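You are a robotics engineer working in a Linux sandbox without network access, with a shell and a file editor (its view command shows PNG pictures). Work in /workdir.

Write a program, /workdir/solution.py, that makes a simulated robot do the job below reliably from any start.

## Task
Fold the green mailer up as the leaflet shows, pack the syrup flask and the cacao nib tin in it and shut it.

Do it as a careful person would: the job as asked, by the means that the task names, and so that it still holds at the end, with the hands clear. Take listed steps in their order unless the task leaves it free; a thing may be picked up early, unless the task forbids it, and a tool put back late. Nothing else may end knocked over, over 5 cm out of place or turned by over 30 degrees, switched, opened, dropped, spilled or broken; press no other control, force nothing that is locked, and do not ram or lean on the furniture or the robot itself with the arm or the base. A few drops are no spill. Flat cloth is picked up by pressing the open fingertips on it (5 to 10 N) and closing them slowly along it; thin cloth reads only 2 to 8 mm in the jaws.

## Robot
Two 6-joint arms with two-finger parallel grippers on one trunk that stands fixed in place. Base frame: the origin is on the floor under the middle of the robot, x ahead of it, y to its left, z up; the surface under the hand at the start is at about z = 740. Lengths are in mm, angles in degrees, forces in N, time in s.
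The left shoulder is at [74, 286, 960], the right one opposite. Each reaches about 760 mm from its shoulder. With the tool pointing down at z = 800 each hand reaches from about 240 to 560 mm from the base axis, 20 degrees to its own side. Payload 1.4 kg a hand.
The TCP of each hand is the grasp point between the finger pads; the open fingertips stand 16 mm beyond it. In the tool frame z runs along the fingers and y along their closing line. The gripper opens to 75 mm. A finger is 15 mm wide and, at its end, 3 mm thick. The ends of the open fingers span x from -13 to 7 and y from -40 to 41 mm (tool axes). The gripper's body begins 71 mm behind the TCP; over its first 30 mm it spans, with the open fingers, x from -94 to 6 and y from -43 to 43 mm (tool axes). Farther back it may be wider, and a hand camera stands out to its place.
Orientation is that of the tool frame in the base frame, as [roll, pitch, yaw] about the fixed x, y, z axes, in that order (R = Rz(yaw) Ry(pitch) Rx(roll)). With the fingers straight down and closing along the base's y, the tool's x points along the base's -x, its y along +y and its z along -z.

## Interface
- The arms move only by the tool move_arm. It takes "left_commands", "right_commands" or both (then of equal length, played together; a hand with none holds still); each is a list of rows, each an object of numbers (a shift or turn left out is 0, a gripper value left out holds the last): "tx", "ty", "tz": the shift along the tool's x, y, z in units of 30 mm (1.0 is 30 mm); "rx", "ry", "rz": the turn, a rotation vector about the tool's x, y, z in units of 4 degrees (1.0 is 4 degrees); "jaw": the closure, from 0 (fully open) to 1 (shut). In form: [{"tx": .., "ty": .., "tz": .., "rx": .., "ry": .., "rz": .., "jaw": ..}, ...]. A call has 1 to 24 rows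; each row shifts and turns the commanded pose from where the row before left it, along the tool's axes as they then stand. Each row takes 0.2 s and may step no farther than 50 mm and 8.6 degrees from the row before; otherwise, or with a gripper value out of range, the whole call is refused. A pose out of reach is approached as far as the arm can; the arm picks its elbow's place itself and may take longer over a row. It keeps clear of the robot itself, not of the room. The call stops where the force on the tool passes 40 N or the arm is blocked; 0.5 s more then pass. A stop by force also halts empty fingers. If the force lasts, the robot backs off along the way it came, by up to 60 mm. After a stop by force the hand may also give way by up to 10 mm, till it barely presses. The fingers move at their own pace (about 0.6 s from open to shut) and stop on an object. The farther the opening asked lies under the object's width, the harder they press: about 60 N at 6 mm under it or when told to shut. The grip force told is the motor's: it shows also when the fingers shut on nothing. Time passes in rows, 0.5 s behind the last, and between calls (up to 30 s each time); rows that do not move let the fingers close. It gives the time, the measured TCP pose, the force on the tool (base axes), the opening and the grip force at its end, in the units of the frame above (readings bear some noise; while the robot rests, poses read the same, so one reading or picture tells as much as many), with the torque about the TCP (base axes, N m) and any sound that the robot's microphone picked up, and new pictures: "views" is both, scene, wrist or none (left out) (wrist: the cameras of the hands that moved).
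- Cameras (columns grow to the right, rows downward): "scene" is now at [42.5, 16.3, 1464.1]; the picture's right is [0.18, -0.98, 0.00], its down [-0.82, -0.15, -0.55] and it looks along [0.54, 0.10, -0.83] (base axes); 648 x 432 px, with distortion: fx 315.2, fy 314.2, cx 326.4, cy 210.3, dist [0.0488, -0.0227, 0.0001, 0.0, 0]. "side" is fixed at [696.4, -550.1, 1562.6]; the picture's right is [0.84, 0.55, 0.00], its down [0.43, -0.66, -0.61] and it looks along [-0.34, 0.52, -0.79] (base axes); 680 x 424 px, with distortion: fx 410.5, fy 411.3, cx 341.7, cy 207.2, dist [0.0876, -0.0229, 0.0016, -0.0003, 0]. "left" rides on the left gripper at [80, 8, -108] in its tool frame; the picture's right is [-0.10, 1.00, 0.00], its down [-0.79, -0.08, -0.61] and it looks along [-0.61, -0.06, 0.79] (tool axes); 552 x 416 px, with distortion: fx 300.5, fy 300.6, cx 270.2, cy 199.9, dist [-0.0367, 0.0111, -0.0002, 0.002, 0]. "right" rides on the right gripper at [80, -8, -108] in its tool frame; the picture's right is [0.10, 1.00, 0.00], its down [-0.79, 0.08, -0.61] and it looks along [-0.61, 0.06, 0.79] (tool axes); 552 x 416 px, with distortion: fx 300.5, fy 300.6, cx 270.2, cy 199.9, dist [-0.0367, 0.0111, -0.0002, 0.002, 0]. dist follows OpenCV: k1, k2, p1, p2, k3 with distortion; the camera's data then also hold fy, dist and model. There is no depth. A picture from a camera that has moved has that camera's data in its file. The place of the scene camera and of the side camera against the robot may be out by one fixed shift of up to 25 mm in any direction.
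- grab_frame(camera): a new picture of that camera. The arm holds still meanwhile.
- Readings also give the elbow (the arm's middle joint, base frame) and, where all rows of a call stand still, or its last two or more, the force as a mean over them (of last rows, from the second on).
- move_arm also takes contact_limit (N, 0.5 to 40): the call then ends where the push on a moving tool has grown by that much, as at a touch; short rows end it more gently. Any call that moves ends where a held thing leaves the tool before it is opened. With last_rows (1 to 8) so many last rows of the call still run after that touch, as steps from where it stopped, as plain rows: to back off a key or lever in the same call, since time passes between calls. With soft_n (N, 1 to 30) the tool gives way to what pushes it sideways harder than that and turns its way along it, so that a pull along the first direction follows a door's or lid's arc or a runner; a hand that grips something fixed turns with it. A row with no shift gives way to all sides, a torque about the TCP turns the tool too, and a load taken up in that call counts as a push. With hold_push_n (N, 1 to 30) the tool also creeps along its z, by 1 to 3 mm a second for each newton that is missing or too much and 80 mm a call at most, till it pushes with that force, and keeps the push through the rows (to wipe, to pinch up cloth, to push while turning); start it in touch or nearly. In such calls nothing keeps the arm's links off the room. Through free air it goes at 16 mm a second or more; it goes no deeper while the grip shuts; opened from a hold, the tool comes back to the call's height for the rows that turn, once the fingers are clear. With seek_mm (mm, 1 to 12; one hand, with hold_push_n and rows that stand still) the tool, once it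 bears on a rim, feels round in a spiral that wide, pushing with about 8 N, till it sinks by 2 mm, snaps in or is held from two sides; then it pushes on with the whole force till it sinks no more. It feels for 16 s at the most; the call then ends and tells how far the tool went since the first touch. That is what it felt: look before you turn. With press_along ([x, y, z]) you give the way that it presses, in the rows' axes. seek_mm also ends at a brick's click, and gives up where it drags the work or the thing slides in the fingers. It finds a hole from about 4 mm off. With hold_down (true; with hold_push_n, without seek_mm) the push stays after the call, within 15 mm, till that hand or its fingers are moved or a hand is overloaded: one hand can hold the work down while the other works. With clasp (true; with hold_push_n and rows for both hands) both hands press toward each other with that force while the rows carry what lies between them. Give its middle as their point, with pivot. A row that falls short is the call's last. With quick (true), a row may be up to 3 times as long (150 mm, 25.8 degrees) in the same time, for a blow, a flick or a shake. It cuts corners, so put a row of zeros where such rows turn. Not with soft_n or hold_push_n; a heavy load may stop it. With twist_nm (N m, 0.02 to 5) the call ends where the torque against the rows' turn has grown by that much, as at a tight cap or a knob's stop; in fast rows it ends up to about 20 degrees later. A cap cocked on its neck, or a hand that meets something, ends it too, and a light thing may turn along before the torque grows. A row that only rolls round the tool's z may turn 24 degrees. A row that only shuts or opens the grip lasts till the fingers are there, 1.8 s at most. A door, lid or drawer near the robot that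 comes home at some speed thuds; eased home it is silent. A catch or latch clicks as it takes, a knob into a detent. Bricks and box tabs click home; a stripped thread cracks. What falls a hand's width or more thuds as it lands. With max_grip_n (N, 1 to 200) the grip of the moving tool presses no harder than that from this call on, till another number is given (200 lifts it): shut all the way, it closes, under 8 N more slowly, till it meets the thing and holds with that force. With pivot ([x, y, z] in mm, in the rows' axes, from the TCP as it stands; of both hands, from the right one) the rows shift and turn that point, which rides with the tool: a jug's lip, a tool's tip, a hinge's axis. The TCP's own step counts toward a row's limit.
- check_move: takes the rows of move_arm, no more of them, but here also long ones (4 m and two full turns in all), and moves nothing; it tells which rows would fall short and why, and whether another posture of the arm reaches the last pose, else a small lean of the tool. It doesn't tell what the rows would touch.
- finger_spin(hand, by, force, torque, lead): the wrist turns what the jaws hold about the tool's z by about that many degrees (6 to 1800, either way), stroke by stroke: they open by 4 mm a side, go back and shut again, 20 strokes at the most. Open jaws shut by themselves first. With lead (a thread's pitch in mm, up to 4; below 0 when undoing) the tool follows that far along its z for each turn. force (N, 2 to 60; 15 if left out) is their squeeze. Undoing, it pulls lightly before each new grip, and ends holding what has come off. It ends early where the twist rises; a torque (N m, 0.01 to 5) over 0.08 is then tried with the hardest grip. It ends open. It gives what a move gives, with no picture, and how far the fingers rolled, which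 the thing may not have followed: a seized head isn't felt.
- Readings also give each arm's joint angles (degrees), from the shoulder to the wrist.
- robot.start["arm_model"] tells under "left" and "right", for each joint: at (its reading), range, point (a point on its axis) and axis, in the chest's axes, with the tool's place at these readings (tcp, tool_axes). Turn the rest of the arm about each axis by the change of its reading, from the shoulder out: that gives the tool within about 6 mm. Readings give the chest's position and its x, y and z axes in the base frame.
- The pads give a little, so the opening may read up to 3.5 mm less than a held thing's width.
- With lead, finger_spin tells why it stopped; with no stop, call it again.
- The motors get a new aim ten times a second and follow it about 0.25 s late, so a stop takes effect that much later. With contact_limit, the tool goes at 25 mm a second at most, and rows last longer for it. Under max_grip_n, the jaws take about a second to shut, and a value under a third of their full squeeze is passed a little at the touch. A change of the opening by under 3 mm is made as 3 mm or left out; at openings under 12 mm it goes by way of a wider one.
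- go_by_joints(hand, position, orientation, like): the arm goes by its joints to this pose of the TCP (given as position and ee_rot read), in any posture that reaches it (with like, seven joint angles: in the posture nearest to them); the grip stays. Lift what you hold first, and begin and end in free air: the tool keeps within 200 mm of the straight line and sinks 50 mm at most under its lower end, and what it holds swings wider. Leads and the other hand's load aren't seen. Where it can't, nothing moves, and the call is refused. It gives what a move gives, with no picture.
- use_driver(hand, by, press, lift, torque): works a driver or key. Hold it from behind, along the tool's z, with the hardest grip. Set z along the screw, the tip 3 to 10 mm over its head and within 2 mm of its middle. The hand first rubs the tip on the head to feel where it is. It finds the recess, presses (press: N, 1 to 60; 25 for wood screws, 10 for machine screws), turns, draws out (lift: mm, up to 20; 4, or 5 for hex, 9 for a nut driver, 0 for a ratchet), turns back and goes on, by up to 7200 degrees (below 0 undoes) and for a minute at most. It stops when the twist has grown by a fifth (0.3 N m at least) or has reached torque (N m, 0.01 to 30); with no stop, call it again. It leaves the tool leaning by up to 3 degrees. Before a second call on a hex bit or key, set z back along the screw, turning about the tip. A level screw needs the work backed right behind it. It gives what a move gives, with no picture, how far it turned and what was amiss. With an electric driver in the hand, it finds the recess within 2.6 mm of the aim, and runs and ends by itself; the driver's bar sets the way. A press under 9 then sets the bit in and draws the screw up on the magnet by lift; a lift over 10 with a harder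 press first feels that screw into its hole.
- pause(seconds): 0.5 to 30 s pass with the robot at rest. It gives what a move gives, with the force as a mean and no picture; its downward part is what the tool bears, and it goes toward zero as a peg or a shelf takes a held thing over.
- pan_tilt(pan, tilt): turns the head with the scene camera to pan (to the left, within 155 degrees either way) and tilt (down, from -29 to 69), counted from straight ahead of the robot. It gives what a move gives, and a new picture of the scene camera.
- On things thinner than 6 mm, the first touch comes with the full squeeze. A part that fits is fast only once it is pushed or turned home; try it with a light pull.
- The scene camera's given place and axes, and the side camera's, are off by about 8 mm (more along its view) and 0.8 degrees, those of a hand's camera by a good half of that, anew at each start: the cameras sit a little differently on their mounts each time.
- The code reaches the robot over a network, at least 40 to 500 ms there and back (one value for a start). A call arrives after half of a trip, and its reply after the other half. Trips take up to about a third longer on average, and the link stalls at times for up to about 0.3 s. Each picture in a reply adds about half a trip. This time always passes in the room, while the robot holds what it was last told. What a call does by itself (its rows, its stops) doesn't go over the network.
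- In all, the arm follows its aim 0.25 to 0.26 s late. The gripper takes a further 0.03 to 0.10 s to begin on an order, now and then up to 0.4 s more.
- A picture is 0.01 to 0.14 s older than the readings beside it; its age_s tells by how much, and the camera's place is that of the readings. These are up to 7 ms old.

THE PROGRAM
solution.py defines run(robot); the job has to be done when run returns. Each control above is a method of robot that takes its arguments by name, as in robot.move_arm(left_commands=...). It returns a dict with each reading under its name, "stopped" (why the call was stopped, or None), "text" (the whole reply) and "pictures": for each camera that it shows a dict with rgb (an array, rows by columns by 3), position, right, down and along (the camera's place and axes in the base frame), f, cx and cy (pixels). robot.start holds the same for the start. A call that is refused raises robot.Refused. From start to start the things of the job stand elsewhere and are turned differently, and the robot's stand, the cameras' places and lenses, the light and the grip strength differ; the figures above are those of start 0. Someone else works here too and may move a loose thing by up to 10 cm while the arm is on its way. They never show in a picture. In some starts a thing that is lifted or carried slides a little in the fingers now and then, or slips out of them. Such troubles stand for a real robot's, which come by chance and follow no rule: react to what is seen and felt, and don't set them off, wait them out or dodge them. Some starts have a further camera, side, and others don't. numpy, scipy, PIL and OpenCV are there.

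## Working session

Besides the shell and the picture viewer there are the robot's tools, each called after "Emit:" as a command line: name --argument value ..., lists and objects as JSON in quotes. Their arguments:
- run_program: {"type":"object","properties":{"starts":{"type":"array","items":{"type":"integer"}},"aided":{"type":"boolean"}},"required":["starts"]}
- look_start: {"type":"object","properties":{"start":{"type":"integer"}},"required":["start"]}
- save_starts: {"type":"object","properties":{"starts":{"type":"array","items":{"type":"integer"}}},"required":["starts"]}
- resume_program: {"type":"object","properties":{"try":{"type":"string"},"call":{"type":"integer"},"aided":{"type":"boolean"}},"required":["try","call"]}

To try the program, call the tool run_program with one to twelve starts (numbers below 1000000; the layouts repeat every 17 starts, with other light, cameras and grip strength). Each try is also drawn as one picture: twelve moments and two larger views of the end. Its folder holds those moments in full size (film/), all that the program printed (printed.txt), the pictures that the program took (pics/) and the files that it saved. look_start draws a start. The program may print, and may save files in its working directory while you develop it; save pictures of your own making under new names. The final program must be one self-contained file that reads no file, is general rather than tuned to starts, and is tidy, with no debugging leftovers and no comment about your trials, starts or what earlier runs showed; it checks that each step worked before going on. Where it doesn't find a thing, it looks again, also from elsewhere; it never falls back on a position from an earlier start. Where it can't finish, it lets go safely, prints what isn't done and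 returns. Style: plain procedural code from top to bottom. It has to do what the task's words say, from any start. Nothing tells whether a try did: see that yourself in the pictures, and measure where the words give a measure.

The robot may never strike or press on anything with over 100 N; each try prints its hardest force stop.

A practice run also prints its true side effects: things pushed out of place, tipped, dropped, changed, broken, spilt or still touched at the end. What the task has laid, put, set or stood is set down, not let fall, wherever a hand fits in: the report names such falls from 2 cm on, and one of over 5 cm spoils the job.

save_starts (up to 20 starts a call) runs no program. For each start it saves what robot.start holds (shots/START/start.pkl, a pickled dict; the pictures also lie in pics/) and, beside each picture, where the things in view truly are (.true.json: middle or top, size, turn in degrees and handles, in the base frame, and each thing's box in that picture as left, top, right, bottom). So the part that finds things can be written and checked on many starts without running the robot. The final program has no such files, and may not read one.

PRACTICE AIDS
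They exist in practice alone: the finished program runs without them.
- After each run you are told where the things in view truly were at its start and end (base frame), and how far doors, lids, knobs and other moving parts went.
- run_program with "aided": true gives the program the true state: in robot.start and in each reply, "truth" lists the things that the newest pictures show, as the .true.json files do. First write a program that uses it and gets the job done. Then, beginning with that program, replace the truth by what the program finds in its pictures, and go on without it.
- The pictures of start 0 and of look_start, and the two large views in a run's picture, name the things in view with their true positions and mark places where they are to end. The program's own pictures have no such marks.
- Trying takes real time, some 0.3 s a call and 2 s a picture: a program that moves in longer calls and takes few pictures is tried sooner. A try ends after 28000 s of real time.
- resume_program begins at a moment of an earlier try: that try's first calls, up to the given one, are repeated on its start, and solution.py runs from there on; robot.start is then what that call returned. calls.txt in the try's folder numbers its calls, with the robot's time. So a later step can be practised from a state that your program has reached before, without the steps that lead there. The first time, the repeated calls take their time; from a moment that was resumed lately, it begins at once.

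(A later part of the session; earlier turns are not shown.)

```bash
cd /workdir; wc -l arms.py cams.py mailer.py eyes.py job.py harness.py mk.py dry.py; cat /tmp/p1.py; cat arms.py
```

```text
  320 arms.py
  147 cams.py
   66 mailer.py
  175 eyes.py
  822 job.py
   98 harness.py
   10 mk.py
  113 dry.py
 1751 total
import re
def sub(f,a,b,n=1):
    s=open(f).read(); assert s.count(a)>=1,(f,a); assert n==0 or s.count(a)==n,(f,a,s.count(a)); open(f,'w').write(s.replace(a,b))
import re
from collections import namedtuple

import cv2
import numpy as np
from scipy.optimize import least_squares, minimize
from scipy.spatial.transform import Rotation

HANDS = ('left', 'right')
TABLE = 740.0
CARD = 2.8
S = {}


class Setback(Exception):
    """A step did not go as meant."""


# ---------------------------------------------------------------- geometry

def vec(*a):
    return np.array(a, float)


def norm(v):
    return float(np.linalg.norm(v))


def unit(v):
    return np.asarray(v, float) / norm(v)


def rv(v):
    return cv2.Rodrigues(np.radians(np.asarray(v, float)))[0]


def rlog(R):
    return Rotation.from_matrix(R).as_rotvec(degrees=True)


def rot(axis, angle):
    a = np.radians(np.asarray(angle, float))
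    i, j = (axis + 1) % 3, (axis + 2) % 3
    R = np.zeros(a.shape + (3, 3))
    R[..., axis, axis] = 1
    R[..., i, i] = R[..., j, j] = np.cos(a)
    R[..., j, i] = np.sin(a)
    R[..., i, j] = -np.sin(a)
    return R


def frame(z, x):
    z = unit(z)
    x = unit(np.asarray(x, float) - z * (z @ x))
    return np.column_stack([x, np.cross(z, x), z])


def compose(a, b):
    return a[0] + a[1] @ b[0], a[1] @ b[1]


def invert(a):
    return -a[1].T @ a[0], a[1].T


def blend(a, b, f):
    return a[0] + (b[0] - a[0]) * f, a[1] @ rv(rlog(a[1].T @ b[1]) * f)


# ---------------------------------------------------------------- arms

DOWN = frame([0, 0, -1], vec(-1, 0, 0))
TIP = vec(44, 0, 182.3)
LIMITS = np.array([[-148, 173], [-88, 118], [2, 175], [-88, 88], [2, 178], [-118, 118]], float)
STIFFNESS = vec(80, 80, 80, 10, 10, 10)
# place and turn of a working point of the hand, the force and moment (N, N mm) that it exerts there,
# and that point from the fingertips
Spot = namedtuple('Spot', 'p R push point')
# joint offsets, sag per N m, shift of the arm's foot, shift and turn of its camera
ARM_MEAN = vec(0, 0, 0, 0, 0, 0, 0, .05, .3, .7, .5, 0, 0, 0, 0, 0, 0, 0, 0, 0, 0)
ARM_SPREAD = vec(1, 1, 2, 3, 3, 3, .01, .15, .3, .8, .8, .01, 7, 4, 3, 5, 5, 5, .4, .4, .4)


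def side(hand):
    return 1 if hand == 'left' else -1


def other(hand):
    return 'right' if hand == 'left' else 'left'


def spot(pose, push=(0, 0, 0), point=(0, 0, 0), twist=(0, 0, 0)):
    return Spot(vec(*pose[0]), pose[1], vec(*push, *twist), vec(*point))


def chain(hand, q):
    """Fingertip poses, joint places and joint axes for rows of joint angles."""
    s = side(hand)
    q = np.atleast_2d(q)
    links = [[60, 300 * s, 960], [20, 0, 0], [0, 0, 264], [-60, 0, 245], [0, 0, -74], [0, 0, 0]]
    signs = vec(-s, 1, 1, 1, s, s)
    angles = (q - [0, 0, 0, 180, 90, 0]) * signs
    p, R, places, axes = np.zeros((len(q), 3)), np.tile(np.eye(3), (len(q), 1, 1)), [], []
    for k, axis in enumerate((2, 1, 1, 1, 0, 2)):
        p = p + R @ vec(*links[k])
        R = R @ rot(axis, angles[:, k])
        places.append(p)
        axes.append(R[:, :, axis] * signs[k])
    R = R @ DOWN
    return p + R @ TIP, R, np.stack(places, 1), np.stack(axes, 1)


def ik(hand, pose):
    """Joint angles for a fingertip pose, and their margin to the limits."""
    s = side(hand)
    w = pose[0] - pose[1] @ TIP - [60, s * 300, 960]
    heading = np.degrees(np.arctan2(w[1], w[0]))
    M = rot(2, -heading) @ pose[1] @ DOWN.T
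    pitch = np.arctan2(M[0, 2], M[2, 2])
    swing = np.degrees(np.arcsin(np.clip(-M[1, 2], -1, 1)))
    roll = np.degrees(np.arctan2(M[1, 0], M[1, 1]))
    r, z = np.hypot(w[0], w[1]) - 20 + 74 * np.sin(pitch), w[2] + 74 * np.cos(pitch)
    fore, d = np.hypot(60, 245), np.hypot(r, z)
    bend = np.arccos(np.clip((d * d - 264 ** 2 - fore ** 2) / (528 * fore), -1, 1))
    upper = np.degrees(np.arctan2(r, z) - np.arctan2(fore * np.sin(bend), 264 + fore * np.cos(bend)))
    elbow = np.degrees(bend + np.arctan2(60, 245))
    q = vec(-s * heading, upper, elbow, np.degrees(pitch) + 180 - upper - elbow, 90 + s * swing, s * roll)
    return q, min((q - LIMITS[:, 0]).min(), (LIMITS[:, 1] - q).min(), (264 + fore - d) / 2)


def true_poses(hand, q, x):
    """Where the fingertips really are at the joint readings q, given the arm's errors x."""
    _, R, O, A = chain(hand, q)
    load = np.zeros((len(O), 6))
    masses = [(1.2, (O[:, 1] + O[:, 2]) / 2, 2), (1.0, (O[:, 2] + O[:, 3]) / 2, 3),
              (.45, .3 * O[:, 3] + .7 * O[:, 4], 4), (1.1, O[:, 4] + R @ vec(5, 0, 55), 6)]
    for mass, place, k in masses:
        load[:, :k] += (np.cross(place[:, None] - O, [0, 0, -.00981 * mass]) * A).sum(-1)[:, :k]
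    p, R, _, _ = chain(hand, q + x[:6] + x[6:12] * load)
    return p + x[12:15], R


def corrected(hand, pose, bend=0):
    """The true pose at a pose as read; bend is a further turn of the joints."""
    q = ik(hand, pose)[0]
    p0, R0, _, _ = chain(hand, q)
    p, R = true_poses(hand, q + bend, S['arm'][hand])
    return pose[0] + p[0] - p0[0], R[0] @ R0[0].T @ pose[1]


def commanded(hand, goal):
    """What to command so that the soft arm gets to a spot and pushes there as the spot says."""
    pose = goal.p - goal.R @ goal.point, goal.R
    guess = pose[0], rv(rlog(pose[1]))
    for _ in range(4):
        p, R = corrected(hand, guess)
        guess = guess[0] + pose[0] - p, guess[1] @ rv(rlog(R.T @ pose[1]))
    q = ik(hand, guess)[0]
    p0, R0, O, A = chain(hand, q)
    torque = ((np.cross(goal.p - O[0], goal.push[:3]) + goal.push[3:]) * A[0]).sum(1) / 1000
    p, R, _, _ = chain(hand, q + torque * (np.degrees(1 / STIFFNESS) + S['arm'][hand][6:12]))
    return guess[0] + p[0] - p0[0], R[0] @ R0[0].T @ guess[1]


def reading(hand, reply=None):
    reply = reply or S['reply']
    R = Rotation.from_euler('xyz', reply[hand + '_ee_rot'], degrees=True).as_matrix()
    return vec(*reply[hand + '_position']) + 16 * R[:, 2], R


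def tip(hand):
    """The true pose of the fingertips, with what the load bends beyond the motors."""
    pose = reading(hand)
    torque = STIFFNESS * np.radians(ik(hand, pose)[0] - ik(hand, S['command'][hand])[0])
    return corrected(hand, pose, torque * S['arm'][hand][6:12])


def here(hand):
    """The spot where the hand's working point is."""
    p, R = tip(hand)
    point = S['aim'][hand].point
    return Spot(p + R @ point, R, np.zeros(6), point)


def opening(hand):
    return S['reply'][hand + '_opening']


def rest_at_reading(hand):
    S['command'][hand] = reading(hand)
    S['aim'][hand] = here(hand)


def reseat(hand):
    """Rows only add to the last command, so where the arm is off it in free air, give it as a whole pose."""
    (p, R), (q, Q) = S['command'][hand], reading(hand)
    if norm(p - q) > 6 or norm(rlog(R.T @ Q)) > 2:
        try:
            S['reply'] = S['robot'].go_by_joints(
                hand=hand, position=(p - 16 * R[:, 2]).tolist(), like=list(S['reply'][hand + '_joint angles']),
                orientation=Rotation.from_matrix(R).as_euler('xyz', degrees=True).tolist())
        except S['robot'].Refused:
            rest_at_reading(hand)


def begin(robot):
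    S.update(robot=robot, reply=robot.start, arm={h: ARM_MEAN.copy() for h in HANDS}, command={}, clicks=0)
    S['aim'] = {h: Spot(None, None, None, np.zeros(3)) for h in HANDS}
    for h in HANDS:
        rest_at_reading(h)


def between(a, b, f):
    return Spot(*blend(a, b, f), a.push + (b.push - a.push) * f, a.point + (b.point - a.point) * f)


def rows_for(hand, spots):
    rows, (p, R) = [], S['command'][hand]
    for goal in spots:
        q, Q = commanded(hand, goal)
        step = np.r_[R.T @ (q - 16 * Q[:, 2] - p + 16 * R[:, 2]) / 30, rlog(R.T @ Q) / 4]
        rows.append(dict(zip(('tx', 'ty', 'tz', 'rx', 'ry', 'rz'), step.tolist())))
        p, R = q, Q
    return rows, (p, R)


def move(paths, step=35.0, gap=None, gradual=False, rest=0, holding=False, **options):
    """Take one hand or both through lists of spots, in step, and set the fingers' gap on the way."""
    paths = {h: [S['aim'][h]] + (path if isinstance(path, list) else [path]) for h, path in paths.items()}
    legs = max(len(path) for path in paths.values())
    spots = {h: [] for h in paths}
    for k in range(1, legs):
        ends = {h: (path + path[-1:] * legs)[k - 1:k + 1] for h, path in paths.items()}
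        n = 1
        for h, (a, b) in ends.items():
            c, d = commanded(h, a), commanded(h, b)
            n = max(n, norm(b.p - a.p) / step, norm(d[0] - c[0]) / max(step, 15), norm(rlog(c[1].T @ d[1])) / 7)
        for h, (a, b) in ends.items():
            spots[h] += [between(a, b, f) for f in np.linspace(0, 1, int(np.ceil(n)) + 1)[1:]]
    spots = {h: path + path[-1:] * rest for h, path in spots.items()}
    count = max(len(path) for path in spots.values())
    began = {h: opening(h) for h in spots}
    for first in range(0, count, 24):
        arguments = {k: v for k, v in options.items() if k != 'views' or first + 24 >= count}
        before = {key: dict(S[key]) for key in ('command', 'aim')}
        for h, path in spots.items():
            rows, S['command'][h] = rows_for(h, path[first:first + 24])
            width = gap.get(h) if isinstance(gap, dict) else gap
            if width is not None:
                for k, row in enumerate(rows, first + 1):
                    share = min(1, k / (count - rest)) if gradual else 1
                    row['jaw'] = float(np.clip(1 - (began[h] + (width - began[h]) * share) / 75, 0, 1))
            arguments[h + '_commands'], S['aim'][h] = rows, path[first:first + 24][-1]
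        try:
            S['reply'] = reply = S['robot'].move_arm(**arguments)
        except S['robot'].Refused as refusal:
            S.update(before)
            raise Setback(str(refusal))
        S['clicks'] += str(reply.get('heard')).count('click')
        if reply['stopped'] or 'as far as the arm can' in reply['text']:
            for h in paths:
                rest_at_reading(h)
            lost = re.search(r'row (\d+).*left the tool', reply['stopped'] or '')
            if holding or not lost:
                raise Setback(reply['stopped'] or 'a place is out of reach')
            return move({h: path[first + int(lost[1]) - 1:] for h, path in spots.items()}, 40, gap, gradual, **options)


def go(hand, *path, **options):
    move({hand: list(path)}, **options)


def go_both(path_of, **options):
    move({h: path_of(h) for h in HANDS}, **options)


def shifted(goal, by):
    return goal._replace(p=goal.p + by)


def slack(goal):
    return goal._replace(push=np.zeros(6))


def lag(hand, goal, mask=(1, 1, 1)):
    """What the hand lacks of a spot along those of the mailer's axes that the mask names."""
    return S['box'][1] @ (S['box'][1].T @ (goal.p - here(hand).p) * mask)


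def make_up(hands, tolerance=3, tries=3, mask=(1, 1, 1), holding=False):
    """Shift the commands by what the hands still lack of their aims; gives the shifts."""
    goals, bias = {h: S['aim'][h] for h in hands}, {h: np.zeros(3) for h in hands}
    for _ in range(tries):
        lags = {h: lag(h, goals[h], mask) for h in hands}
        if max(map(norm, lags.values())) < tolerance:
            break
        bias = {h: bias[h] + lags[h] for h in hands}
        move({h: shifted(goals[h], bias[h]) for h in hands}, holding=holding)
    return bias


def near(hand, *path, tolerance=3, tries=3, mask=(1, 1, 1), **options):
    """Go along a path and make up for the lag at its end; gives the shift that this took."""
    go(hand, *path, **options)
    return make_up([hand], tolerance, tries, mask, options.get('holding', False))[hand]


def track(hand, *path, **options):
    """Go leg by leg, shifting the command by the lag of the legs before."""
    bias = np.zeros(3)
    for goal in path:
        go(hand, shifted(goal, bias), **options)
        bias = np.clip(bias + .8 * lag(hand, goal), -30, 30)


def swing(hand, goal):
    """A way to a spot along which the joints turn evenly."""
    a, b = (ik(hand, (g.p - g.R @ g.point, g.R))[0] for g in (S['aim'][hand], goal))
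    legs = int(abs(a - b).max() / 25) + 1
    return [spot(pose) for pose in zip(*chain(hand, np.linspace(a, b, legs + 1))[:2])][1:-1] + [goal]
```

```bash
cd /workdir; cat job.py | head -420
```

```text
# ---------------------------------------------------------------- looking

# how far ahead the folding needs the table; a blank that lies farther out shows more of it to be free
ROOM = 612


def parking(hand, wide=False):
    """Where a hand hides nothing of the mailer, or with wide nothing of the table."""
    return spot((vec(230, 500 * side(hand), 950) if wide else vec(290, 340 * side(hand), 935), DOWN))


def park(*hands, wide=False):
    away = [h for h in hands if norm(S['aim'][h].p - parking(h, wide).p) > 1]
    if away:
        move({h: parking(h, wide) for h in away})
    for h in away:
        reseat(h)


def scene_view():
    view = view_of(S['robot'].grab_frame(camera='scene')['pictures']['scene'], S['eye'])
    return view._replace(known=view.known * S['plain'])


def wrist_view(hand):
    picture = S['robot'].grab_frame(camera=hand)['pictures'][hand]
    return view_of(picture, compose(tip(hand), mount(hand, S['arm'][hand])))


def set_place(place):
    S['place'], S['box'] = vec(*place), box_frame(place)


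def survey(*free, scan=()):
    """Find the mailer anew, with the angles of the named creases."""
    for _ in range(2):
        view = scene_view()
        if S['packed']:
            cv2.fillConvexPoly(view.known, np.int32(block(view, vec(130, 76, 46), S['place'])), 0)
        fits = [fit_mailer(view, S['place'], S['folds'], free, scan)]
        if fits[0][2] > .05:
            guess = search_mailer(view, S['place'], S['folds'], range(-40, 41, 8))
            fits.append(fit_mailer(view, guess, S['folds'], free, scan))
        place, folds, amiss = min(fits, key=lambda fit: fit[2])
        if amiss < .2:
            set_place(place)
            S['folds'] = folds
            return folds
    raise Setback('the mailer is not seen as expected')


def find_blank():
    """Turn the head till the flat blank is in view; gives the picture and the blank's rough place."""
    for pan, tilt in ((0, 62), (25, 62), (-25, 62), (0, 45)):
        picture = S['robot'].pan_tilt(pan=pan, tilt=tilt)['pictures']['scene']
        view = view_of(picture, camera_pose(picture))
        guess = search_mailer(view, vec(370, 0, -90), {}, range(-180, 180, 8))
        place, _, amiss = fit_mailer(view, search_mailer(view, guess, {}, range(-6, 7, 3)), {})
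        if amiss < .15 and drawn(view, place, {}, (0, 0, *view.green.shape[::-1])).sum() > 3000:
            return picture, place
    raise Setback('the mailer is not found')


def measure_arms():
    """Learn the errors of both arms and of the cameras from views of the flat blank."""
    park(*HANDS, wide=True)
    picture, guess = find_blank()
    blank, views, tips = box_frame(guess), {h: [] for h in HANDS}, {h: [] for h in HANDS}
    set_place((np.clip(guess[0], 350, 385), guess[1] / 3, -90))
    for h in HANDS:
        s = side(h)
        for x, y, z, turn, gap in ((110, 0, 95, (-80, 42, 0), 75), (90, -10, 90, (-40, 25, 0), 0),
                                   (40, -10, 110, (0, 10, 0), 75), (130, -10, 70, (0, 35, 12), 0),
                                   (10, -20, 80, (45, 25, 0), 0), (50, 30, 80, (90, 20, 10), 0),
                                   (0, 20, 100, (90, 15, 25), 0), (90, 0, 70, (100, 0, 0), 0)):
            go(h, at((-s * x, y, z), ori(h, *turn)), gap=gap, rest=1, views='wrist')
            tips[h] += fingertips(h, S['reply'])
            fit = fit_flat(S['reply']['pictures'][h], compose(invert(blank), compose(tip(h), mount(h, S['arm'][h]))))
            if fit:
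                views[h].append(dict(fit, q=ik(h, reading(h))[0]))
        park(h, wide=True)
    last, place = find_blank()
    if min(len(v) for v in views.values()) < 5 or norm(place - guess) > 3:
        return False
    calibrate(views, tips, S['robot'].start['pictures'], guess, vec(20, 20, 2))
    set_place(S['place'])
    S['aim'] = {h: spot(corrected(h, S['command'][h])) for h in HANDS}
    fit = fit_flat(last, compose(invert(blank), camera_pose(last)), 2)
    if not fit:
        return False
    S['eye'] = compose(S['box'], fit['pose'])
    view = view_of(last, S['eye'])
    own = cv2.dilate(drawn(view, S['place'], {}, (0, 0, *view.green.shape[::-1])), np.ones((9, 9), np.uint8))
    S['plain'] = np.float32(cv2.dilate(np.uint8((view.green > .4) & (own < .1)), np.ones((5, 5), np.uint8)) == 0)
    S['limit'] = max(ROOM, (OUTLINE @ S['box'][1][0, :2]).max() + S['place'][0] + 8)
    return True


def locate(name):
    """An item's place on the table: from the head, else from the hands."""
    park(*HANDS, wide=True)
    place = find_item(scene_view(), name)
    for h in HANDS:
        for x, y in ((280, 480), (420, 450), (400, 270), (280, 250)):
            if place is None:
                go(h, spot((vec(x, y * side(h), 950), DOWN)))
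                place = find_item(wrist_view(h), name)
                park(h, wide=True)
    if place is None:
        raise Setback('the ' + name + ' is not found')
    return place


# ---------------------------------------------------------------- making room

def from_shoulder(hand, p):
    return vec(p[0] - 60, p[1] - 300 * side(hand))


def stretched(hand, p, push=(0, 0, 0)):
    """Fingers down on a point, leaning toward their shoulder as far as the reach needs."""
    way = from_shoulder(hand, p)
    lean = np.clip((norm(way) - 380) / 4.5, 0, 45)
    return spot((p, rot(2, np.degrees(np.arctan2(way[1], way[0])) - 90) @ ori(hand, 70, 15, lean)), push)


def drag(ways, pull):
    """Press shut fingers on a thing and slide it over the table along lists of points."""
    move({h: swing(h, stretched(h, way[0] + [0, 0, 100])) for h, way in ways.items()}, gap=0)
    move({h: stretched(h, way[0] + [0, 0, 15]) for h, way in ways.items()})
    move({h: [stretched(h, way[0]), stretched(h, way[0], (0, 0, -7))] for h, way in ways.items()}, step=10)
    if all(abs(here(h).p[2] - way[0][2]) < 9 for h, way in ways.items()):
        move({h: [stretched(h, p, vec(0, 0, -7) + pull * (q - o) / (norm(q - o) + 1))
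                  for p, o, q in zip(way, way[:1] + way, way[1:] + way[-1:])] for h, way in ways.items()}, step=18)
        make_up(ways, 7, 2, (1, 1, 0))
    move({h: [stretched(h, here(h).p + [0, 0, z]) for z in (4, 110)] for h in ways})


def hand_for(place):
    return 'left' if place[1] > S['place'][1] else 'right'


def slide_item(name, place):
    """Slide an item to its hand's side of the table, clear of the mailer and within easy reach."""
    hand = hand_for(place)
    start = vec(*place[:2], TABLE + ITEMS[name][2])
    goal = vec(np.clip(place[0], 330, 440), side(hand) * np.clip(side(hand) * place[1], 425, 500), start[2])
    while abs(local((goal, DOWN))[0][0]) < 325 and abs(goal[1]) < 560:
        goal[1] += 10 * side(hand)
    drag({hand: list(np.linspace(start, goal, 4))}, 2.5)


def clear_item(name):
    for _ in range(4):
        place = locate(name)
        if abs(place[1]) > (390 if place[0] < 480 else 315) and norm(from_shoulder(hand_for(place), place)) < 450:
            return True
        slide_item(name, place)


def straighten(goal, leeway):
    """Slide the mailer by its side walls, which still lie flat, to a place before the robot."""
    for _ in range(4):
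        park(*HANDS)
        survey()
        if (abs(S['place'] - goal) < leeway).all():
            return True
        frames = [box_frame(p) for p in np.linspace(S['place'], goal, 4)]
        drag({h: [p + R @ vec(-side(h) * 150, 0, CARD) for p, R in frames] for h in HANDS}, 3.4)


# ---------------------------------------------------------------- front and back wall

FOLD_X, FOLD_YAW = 380, -44


def pad(hand, lean, roll=0, yaw=0):
    """A finger's flat side toward the mailer's middle, the hand leaning out to its own side."""
    s = side(hand)
    return rot(2, s * yaw) @ rot(1, -s * lean) @ rot(0, roll) @ ori(hand)


def finger(R, way, gap, x=0):
    """The tip of the finger that lies toward a direction."""
    return x, np.sign(R[:, 1] @ vec(*way)) * gap / 2, 0


def tilted(point, y, yaw, angle):
    """The mailer's pose when it is tipped back about its line y, whose middle is at a point."""
    R = rot(2, yaw) @ rot(0, -angle)
    return vec(*point) - R @ vec(0, y, 0), R


def pinches(hand, goal, **options):
    go(hand, goal, gap=0, rest=3, max_grip_n=200, **options)
    return .8 < opening(hand) < 5


def pinch(hand, goal, **options):
    if not pinches(hand, goal, **options):
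        raise Setback('the ' + hand + ' hand missed the card')


def scoop(hand):
    """Get a fingertip under the flat side wall: lift its edge by friction, which leaves it ajar, then slide in."""
    s = -side(hand)

    def edge(lean, x, z, inward=0, up=0):
        R = pad(hand, lean, 5, 10)
        return at((s * x, -5, z), R, (-s * inward, 0, up), finger(R, (s, 0, -.5), 40, 5))

    go(hand, edge(12, 245, 110), edge(12, 245, 50), gap=40)
    go(hand, edge(12, 243, 14), edge(12, 243, 0, 0, -2.5), step=20)
    z = local(here(hand))[0][2]
    go(hand, edge(12, 236, z, 2, -2.5), edge(12, 236, z, 3.5, -2.5), edge(12, 236, z, 3), edge(12, 235, z + 16, 3, 1),
       step=4)
    go(hand, edge(12, 235, z + 16), edge(12, 250, z + 18), edge(30, 246, z + 10), edge(30, 244, z + 1, 0, -2.5),
       step=12)
    go(hand, edge(30, 236, z + 1, 3.5, -2.5), edge(55, 235, z + 2, 3.5, -2), edge(55, 215, z + 2, 2.5, -1), step=5)


def lift_blank():
    """The right hand takes the blank by a side wall and stands it up, and the left takes its front wall."""
    def weight(z, push=0):
        return at((0, 0, z), ori('left', 90, 25), (0, 0, -push))

    def lining(share):
        return panel('right lining', {'right wall': 9 - 4 * share, 'right top': 9 - 9 * share,
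                                      'right lining': 9 - 9 * share})

    go('left', weight(110), weight(40), gap=66)
    go('left', weight(8), weight(5, 14), step=20)
    scoop('right')
    edge = compose(S['box'], compose(lining(0), (vec(206, 10, CARD / 2), rot(2, -30) @ ori('right', 0, 90))))
    go('right', spot(edge, point=finger(edge[1], (0, 0, -1), 40)), step=10)
    pinch('right', spot(edge), step=7)
    grip = compose(invert(compose(S['box'], lining(0))), tip('right'))
    start, yaw = compose(S['box'], (vec(0, 297.3, 0), DOWN))[0], S['place'][2]
    poses = [tilted(start + (vec(545, 0, TABLE) - start) * f, 297.3, yaw + (-100 - yaw) * f, angle)
             for angle, f in ((8, 0), (16, 0), (24, .2), (32, .5), (40, .8), (48, 1))]
    sagged = compose(poses[-1], (vec(0, 0, -9), np.eye(3)))
    go('left', weight(8), weight(150), wall_spot(sagged, -100, 10), gap=75)
    S['box'] = poses[-1]  # dev
    go('right', *[spot(compose(compose(pose, lining(min(1, .3 * k))), grip)) for k, pose in enumerate(poses, 1)],
       step=25, holding=True)
    for depth in (10, 4, -2):
        go('left', wall_spot(sagged, depth, 10), step=20, gap=75)
        if pinches('left', wall_spot(poses[-1], depth, 10), step=3):
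            break
    else:
        raise Setback('the left hand missed the front wall')
    held = S['aim']['right']
    go('right', held, gap=40, rest=2)
    go('right', shifted(held, -70 * held.R[:, 2]), spot((vec(280, -380, 940), DOWN)))


def wall_spot(pose, depth, lean):
    """Where the left hand pinches the front wall, with its tips so far past the wall's crease."""
    return spot(compose(pose, (vec(-35, depth - 56.5, CARD / 2), rot(0, 90) @ ori('left', 90, lean))))


def about(held, line, push, moment):
    """The same grip, pressing a crease (a point of it and its direction) on the table and bending it."""
    return spot((line[0], held.R), (0, 0, -push), held.R.T @ (line[0] - held.p), -moment * line[1])


def fold_back_wall():
    """With the lid on the table, the base is tipped over it, well past upright as the card springs back."""
    def hang(angle, push=0, moment=0, x=FOLD_X, y=0, z=0, yaw=FOLD_YAW):
        pose = tilted((x, y, TABLE + z), 56.5, yaw, angle)
        S['box'] = pose; S['folds'] = {'back': angle - np.degrees(np.arcsin(z / 241))}  # dev
        return about(wall_spot(pose, 6, 10), (pose[0] + pose[1] @ [-35, 56.5, 0], pose[1][:, 0]), push, moment)

    go('left', hang(55, 1, 100, 370, 8, 150, -96), hang(62, 1, 150, 375, 0, 100, -70), hang(70, 2, 200, z=55),
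       step=25, holding=True)
    go('left', hang(80, 3, 300, z=20), hang(90, 9, 380), hang(136, 12, 570), step=15, holding=True)
    go('left', hang(90, 7, 240), hang(56, 1), step=15, holding=True)
    go('left', hang(56), gap=10, rest=1)


def fold_front_wall():
    """The hand takes the front wall short of its crease, lays the base down and bends the wall over it."""
    def bend(point, yaw, tilt, angle, push, moment):
        pose = tilted(point, -56.5, yaw, tilt)
        S['box'] = pose; S['folds'] = {'back': 55, 'front': angle - tilt}  # dev
        held = wall_spot(compose(pose, panel('front', {'front': angle - tilt})), -32, 25)
        return about(held, (point + pose[1] @ [-35, 0, CARD / 2], pose[1][:, 0]), push, moment)

    def crease(tilt):
        p, R = tilted((FOLD_X, 0, TABLE), 56.5, FOLD_YAW, tilt)
        return p - 56.5 * R[:, 1]

    held = wall_spot(tilted((FOLD_X, 0, TABLE), 56.5, FOLD_YAW, 56), -32, 25)
    go('left', held, step=15)
    pinch('left', held)
    low = vec(FOLD_X - 12, 0, TABLE)
    go('left', bend(crease(35) + [6, 0, 0], FOLD_YAW, 35, 66, 1, 130),
       bend((crease(12) + low) / 2 + [6, 0, 12], FOLD_YAW, 12, 76, 2, 260), bend(low, FOLD_YAW, 0, 85, 6, 360),
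       step=20, holding=True)
    go('left', bend(low, FOLD_YAW, 0, 136, 9, 570), step=15, holding=True)
    go('left', bend(low, FOLD_YAW, 0, 90, 4, 240), bend(low, FOLD_YAW, 0, 80, 2, 170),
       bend(vec(319, 0, TABLE), -90, 0, 80, 2, 170), step=20, holding=True)
    held = slack(S['aim']['left'])
    go('left', held, gap=75, rest=2)
    go('left', shifted(held, [0, 0, 70]))


def raise_end_walls():
    if not straighten((min(360, S['limit'] - 303), 0, -85), (14, 25, 5)):
        return False
    lift_blank()
    fold_back_wall()
    fold_front_wall()
    set_place((368, 5, -90))
    S['folds'] = {'front': 71, 'back': 56}
    park(*HANDS)
    folds = survey('front', 'back')
    return folds['front'] > 52 and folds['back'] > 42


# ---------------------------------------------------------------- ears and side walls

ENDS = {'back': 1, 'front': -1}


def holder(hand, z, push=0):
    """Two fingertips on the base, near the hand's own side."""
    x, out, back = (46, 18, 12) if hand == 'left' else (38, 12, 18)
    s, R = side(hand), ori(hand, 0, out, back)
    return at((-s * (x + z * out / 150), -3 - z * back / 110, z), R, (0, 0, -push), finger(R, (-s, 0, -.5), 30))


def hold(hand):
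    go(hand, holder(hand, 150), holder(hand, 40), gap=30)
    go(hand, holder(hand, 8), holder(hand, 3, 18), step=15)
    if local(here(hand))[0][2] > 16:
        raise Setback('the ' + hand + ' hand did not get down to the base')


def unhold(hand):
    go(hand, holder(hand, 8), holder(hand, 150))


def sweep_ear(hand, end):
    """Shut fingers push an ear in from outside and nearly flat against its wall, so that it stays square."""
    s, t, name = -side(hand), ENDS[end], f'{hand} {end} ear'
    R = rot(2, -s * 14) @ ori(hand, -66, 43) if t > 0 else rot(2, s * 6) @ ori(hand, -82, 43)
    wall, ear = S['folds'][end], S['folds'].get(name, 0)

    def on_ear(angle, push):
        folds = {name: angle, end: np.interp(angle, [0, 20, 50, 115], [wall + 5, wall / 2 + 46, wall / 2 + 50, 60])}
        if ear > 45:
            folds[end] = 60
        S['folds'].update(folds)  # dev
        return at(on(name, folds, (s * 124, t * 83, -3)), R, push * panel(name, folds)[1][:, 2])

    if ear > 45:
        go(hand, at((s * 170, t * 40, 80), R), at((s * 125, t * 45, 42), R), gap=0)
        go(hand, on_ear(80, 1), step=12)
    else:
        go(hand, at((s * 190, t * 60, 90), R), at((s * 185, t * 95, 60), R), at((s * 165, t * 103, 27), R),
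           at((s * 126, t * 103, 27), R), gap=0)
        go(hand, on_ear(0, 1), on_ear(20, 2.4), on_ear(45, 2.4), on_ear(70, 2.4), on_ear(95, 2.3), step=12)
    near(hand, on_ear(115, 2.2), on_ear(140, 2), on_ear(162, 2), step=12, mask=(1, 1, 0), tolerance=5, tries=1)
    go(hand, on_ear(125, 1), on_ear(90, 0), at((s * 140, t * 40, 45), R), at((s * 200, t * 20, 80), R), step=20)
    S['folds'].update({name: 80, end: 55})


def fold_ears(hand):
    ears = [f'{hand} {end} ear' for end in ENDS]
    survey(*ENDS, scan=ears)
    hold(other(hand))
    for _ in range(3):
        for end, ear in zip(ENDS, ears):
            if S['folds'][ear] < 70:
                sweep_ear(hand, end)
        folds = survey(*ENDS, scan=ears)
        if min(folds[ear] for ear in ears) >= 70:
            break
    unhold(other(hand))
    park(*HANDS)
    return min(folds[ear] for ear in ears) > 62


def on_door(hand, angle, r, lean, push):
    """The lower fingertip under a side wall that stands at an angle."""
    s, c, n = -side(hand), np.cos(np.radians(angle)), np.sin(np.radians(angle))
    R = rot(0, angle / 10) @ pad(hand, lean)
    S['folds'][hand + ' wall'] = angle  # dev
    return at((s * (93.2 + r * c + 1.4 * n), -5, 1.4 + r * n - 1.4 * c), R, (-s * push * n, 0, push * c),
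              finger(R, (s, 0, -.5), 75, 5))


def raise_door(hand, *further):
    """Swing a side wall up while its lining is still straight."""
    if S['folds'].get(hand + ' wall', 0) < 20:
        scoop(hand)
    else:
        go(hand, at((-side(hand) * 260, -14, 110), pad(hand, 45)), wrapping(hand, 66, 245, 30, gap=20), gap=20)
    go(hand, on_door(hand, 20, 85, 60, 1), step=12, gap=75, gradual=True)
    near(hand, on_door(hand, 35, 72, 60, 2), *(on_door(hand, *k) for k in further), step=12, mask=(1, 0, 0),
         tolerance=4, tries=2)


def crease_right_wall():
    """Bend the right wall far over, so that it stands high enough to clear the ears when the end walls rise."""
    survey(*ENDS, scan=['right wall'])
    hold('left')
    raise_door('right', (60, 64, 55, 2.5), (90, 62, 40, 2.5), (122, 62, 30, 3.8))
    go('right', *(on_door('right', *k) for k in ((90, 64, 40, 2), (60, 68, 50, 0), (45, 76, 55, 0), (45, 175, 55, 0))),
       step=20)
    S['folds'].update({'right wall': 62, 'back': 46, 'front': 55})
    unhold('left')
    park(*HANDS)
    return survey(*ENDS, 'right front ear', 'right back ear', scan=['right wall'])['right wall'] > 52


def draw_wall(end):
```

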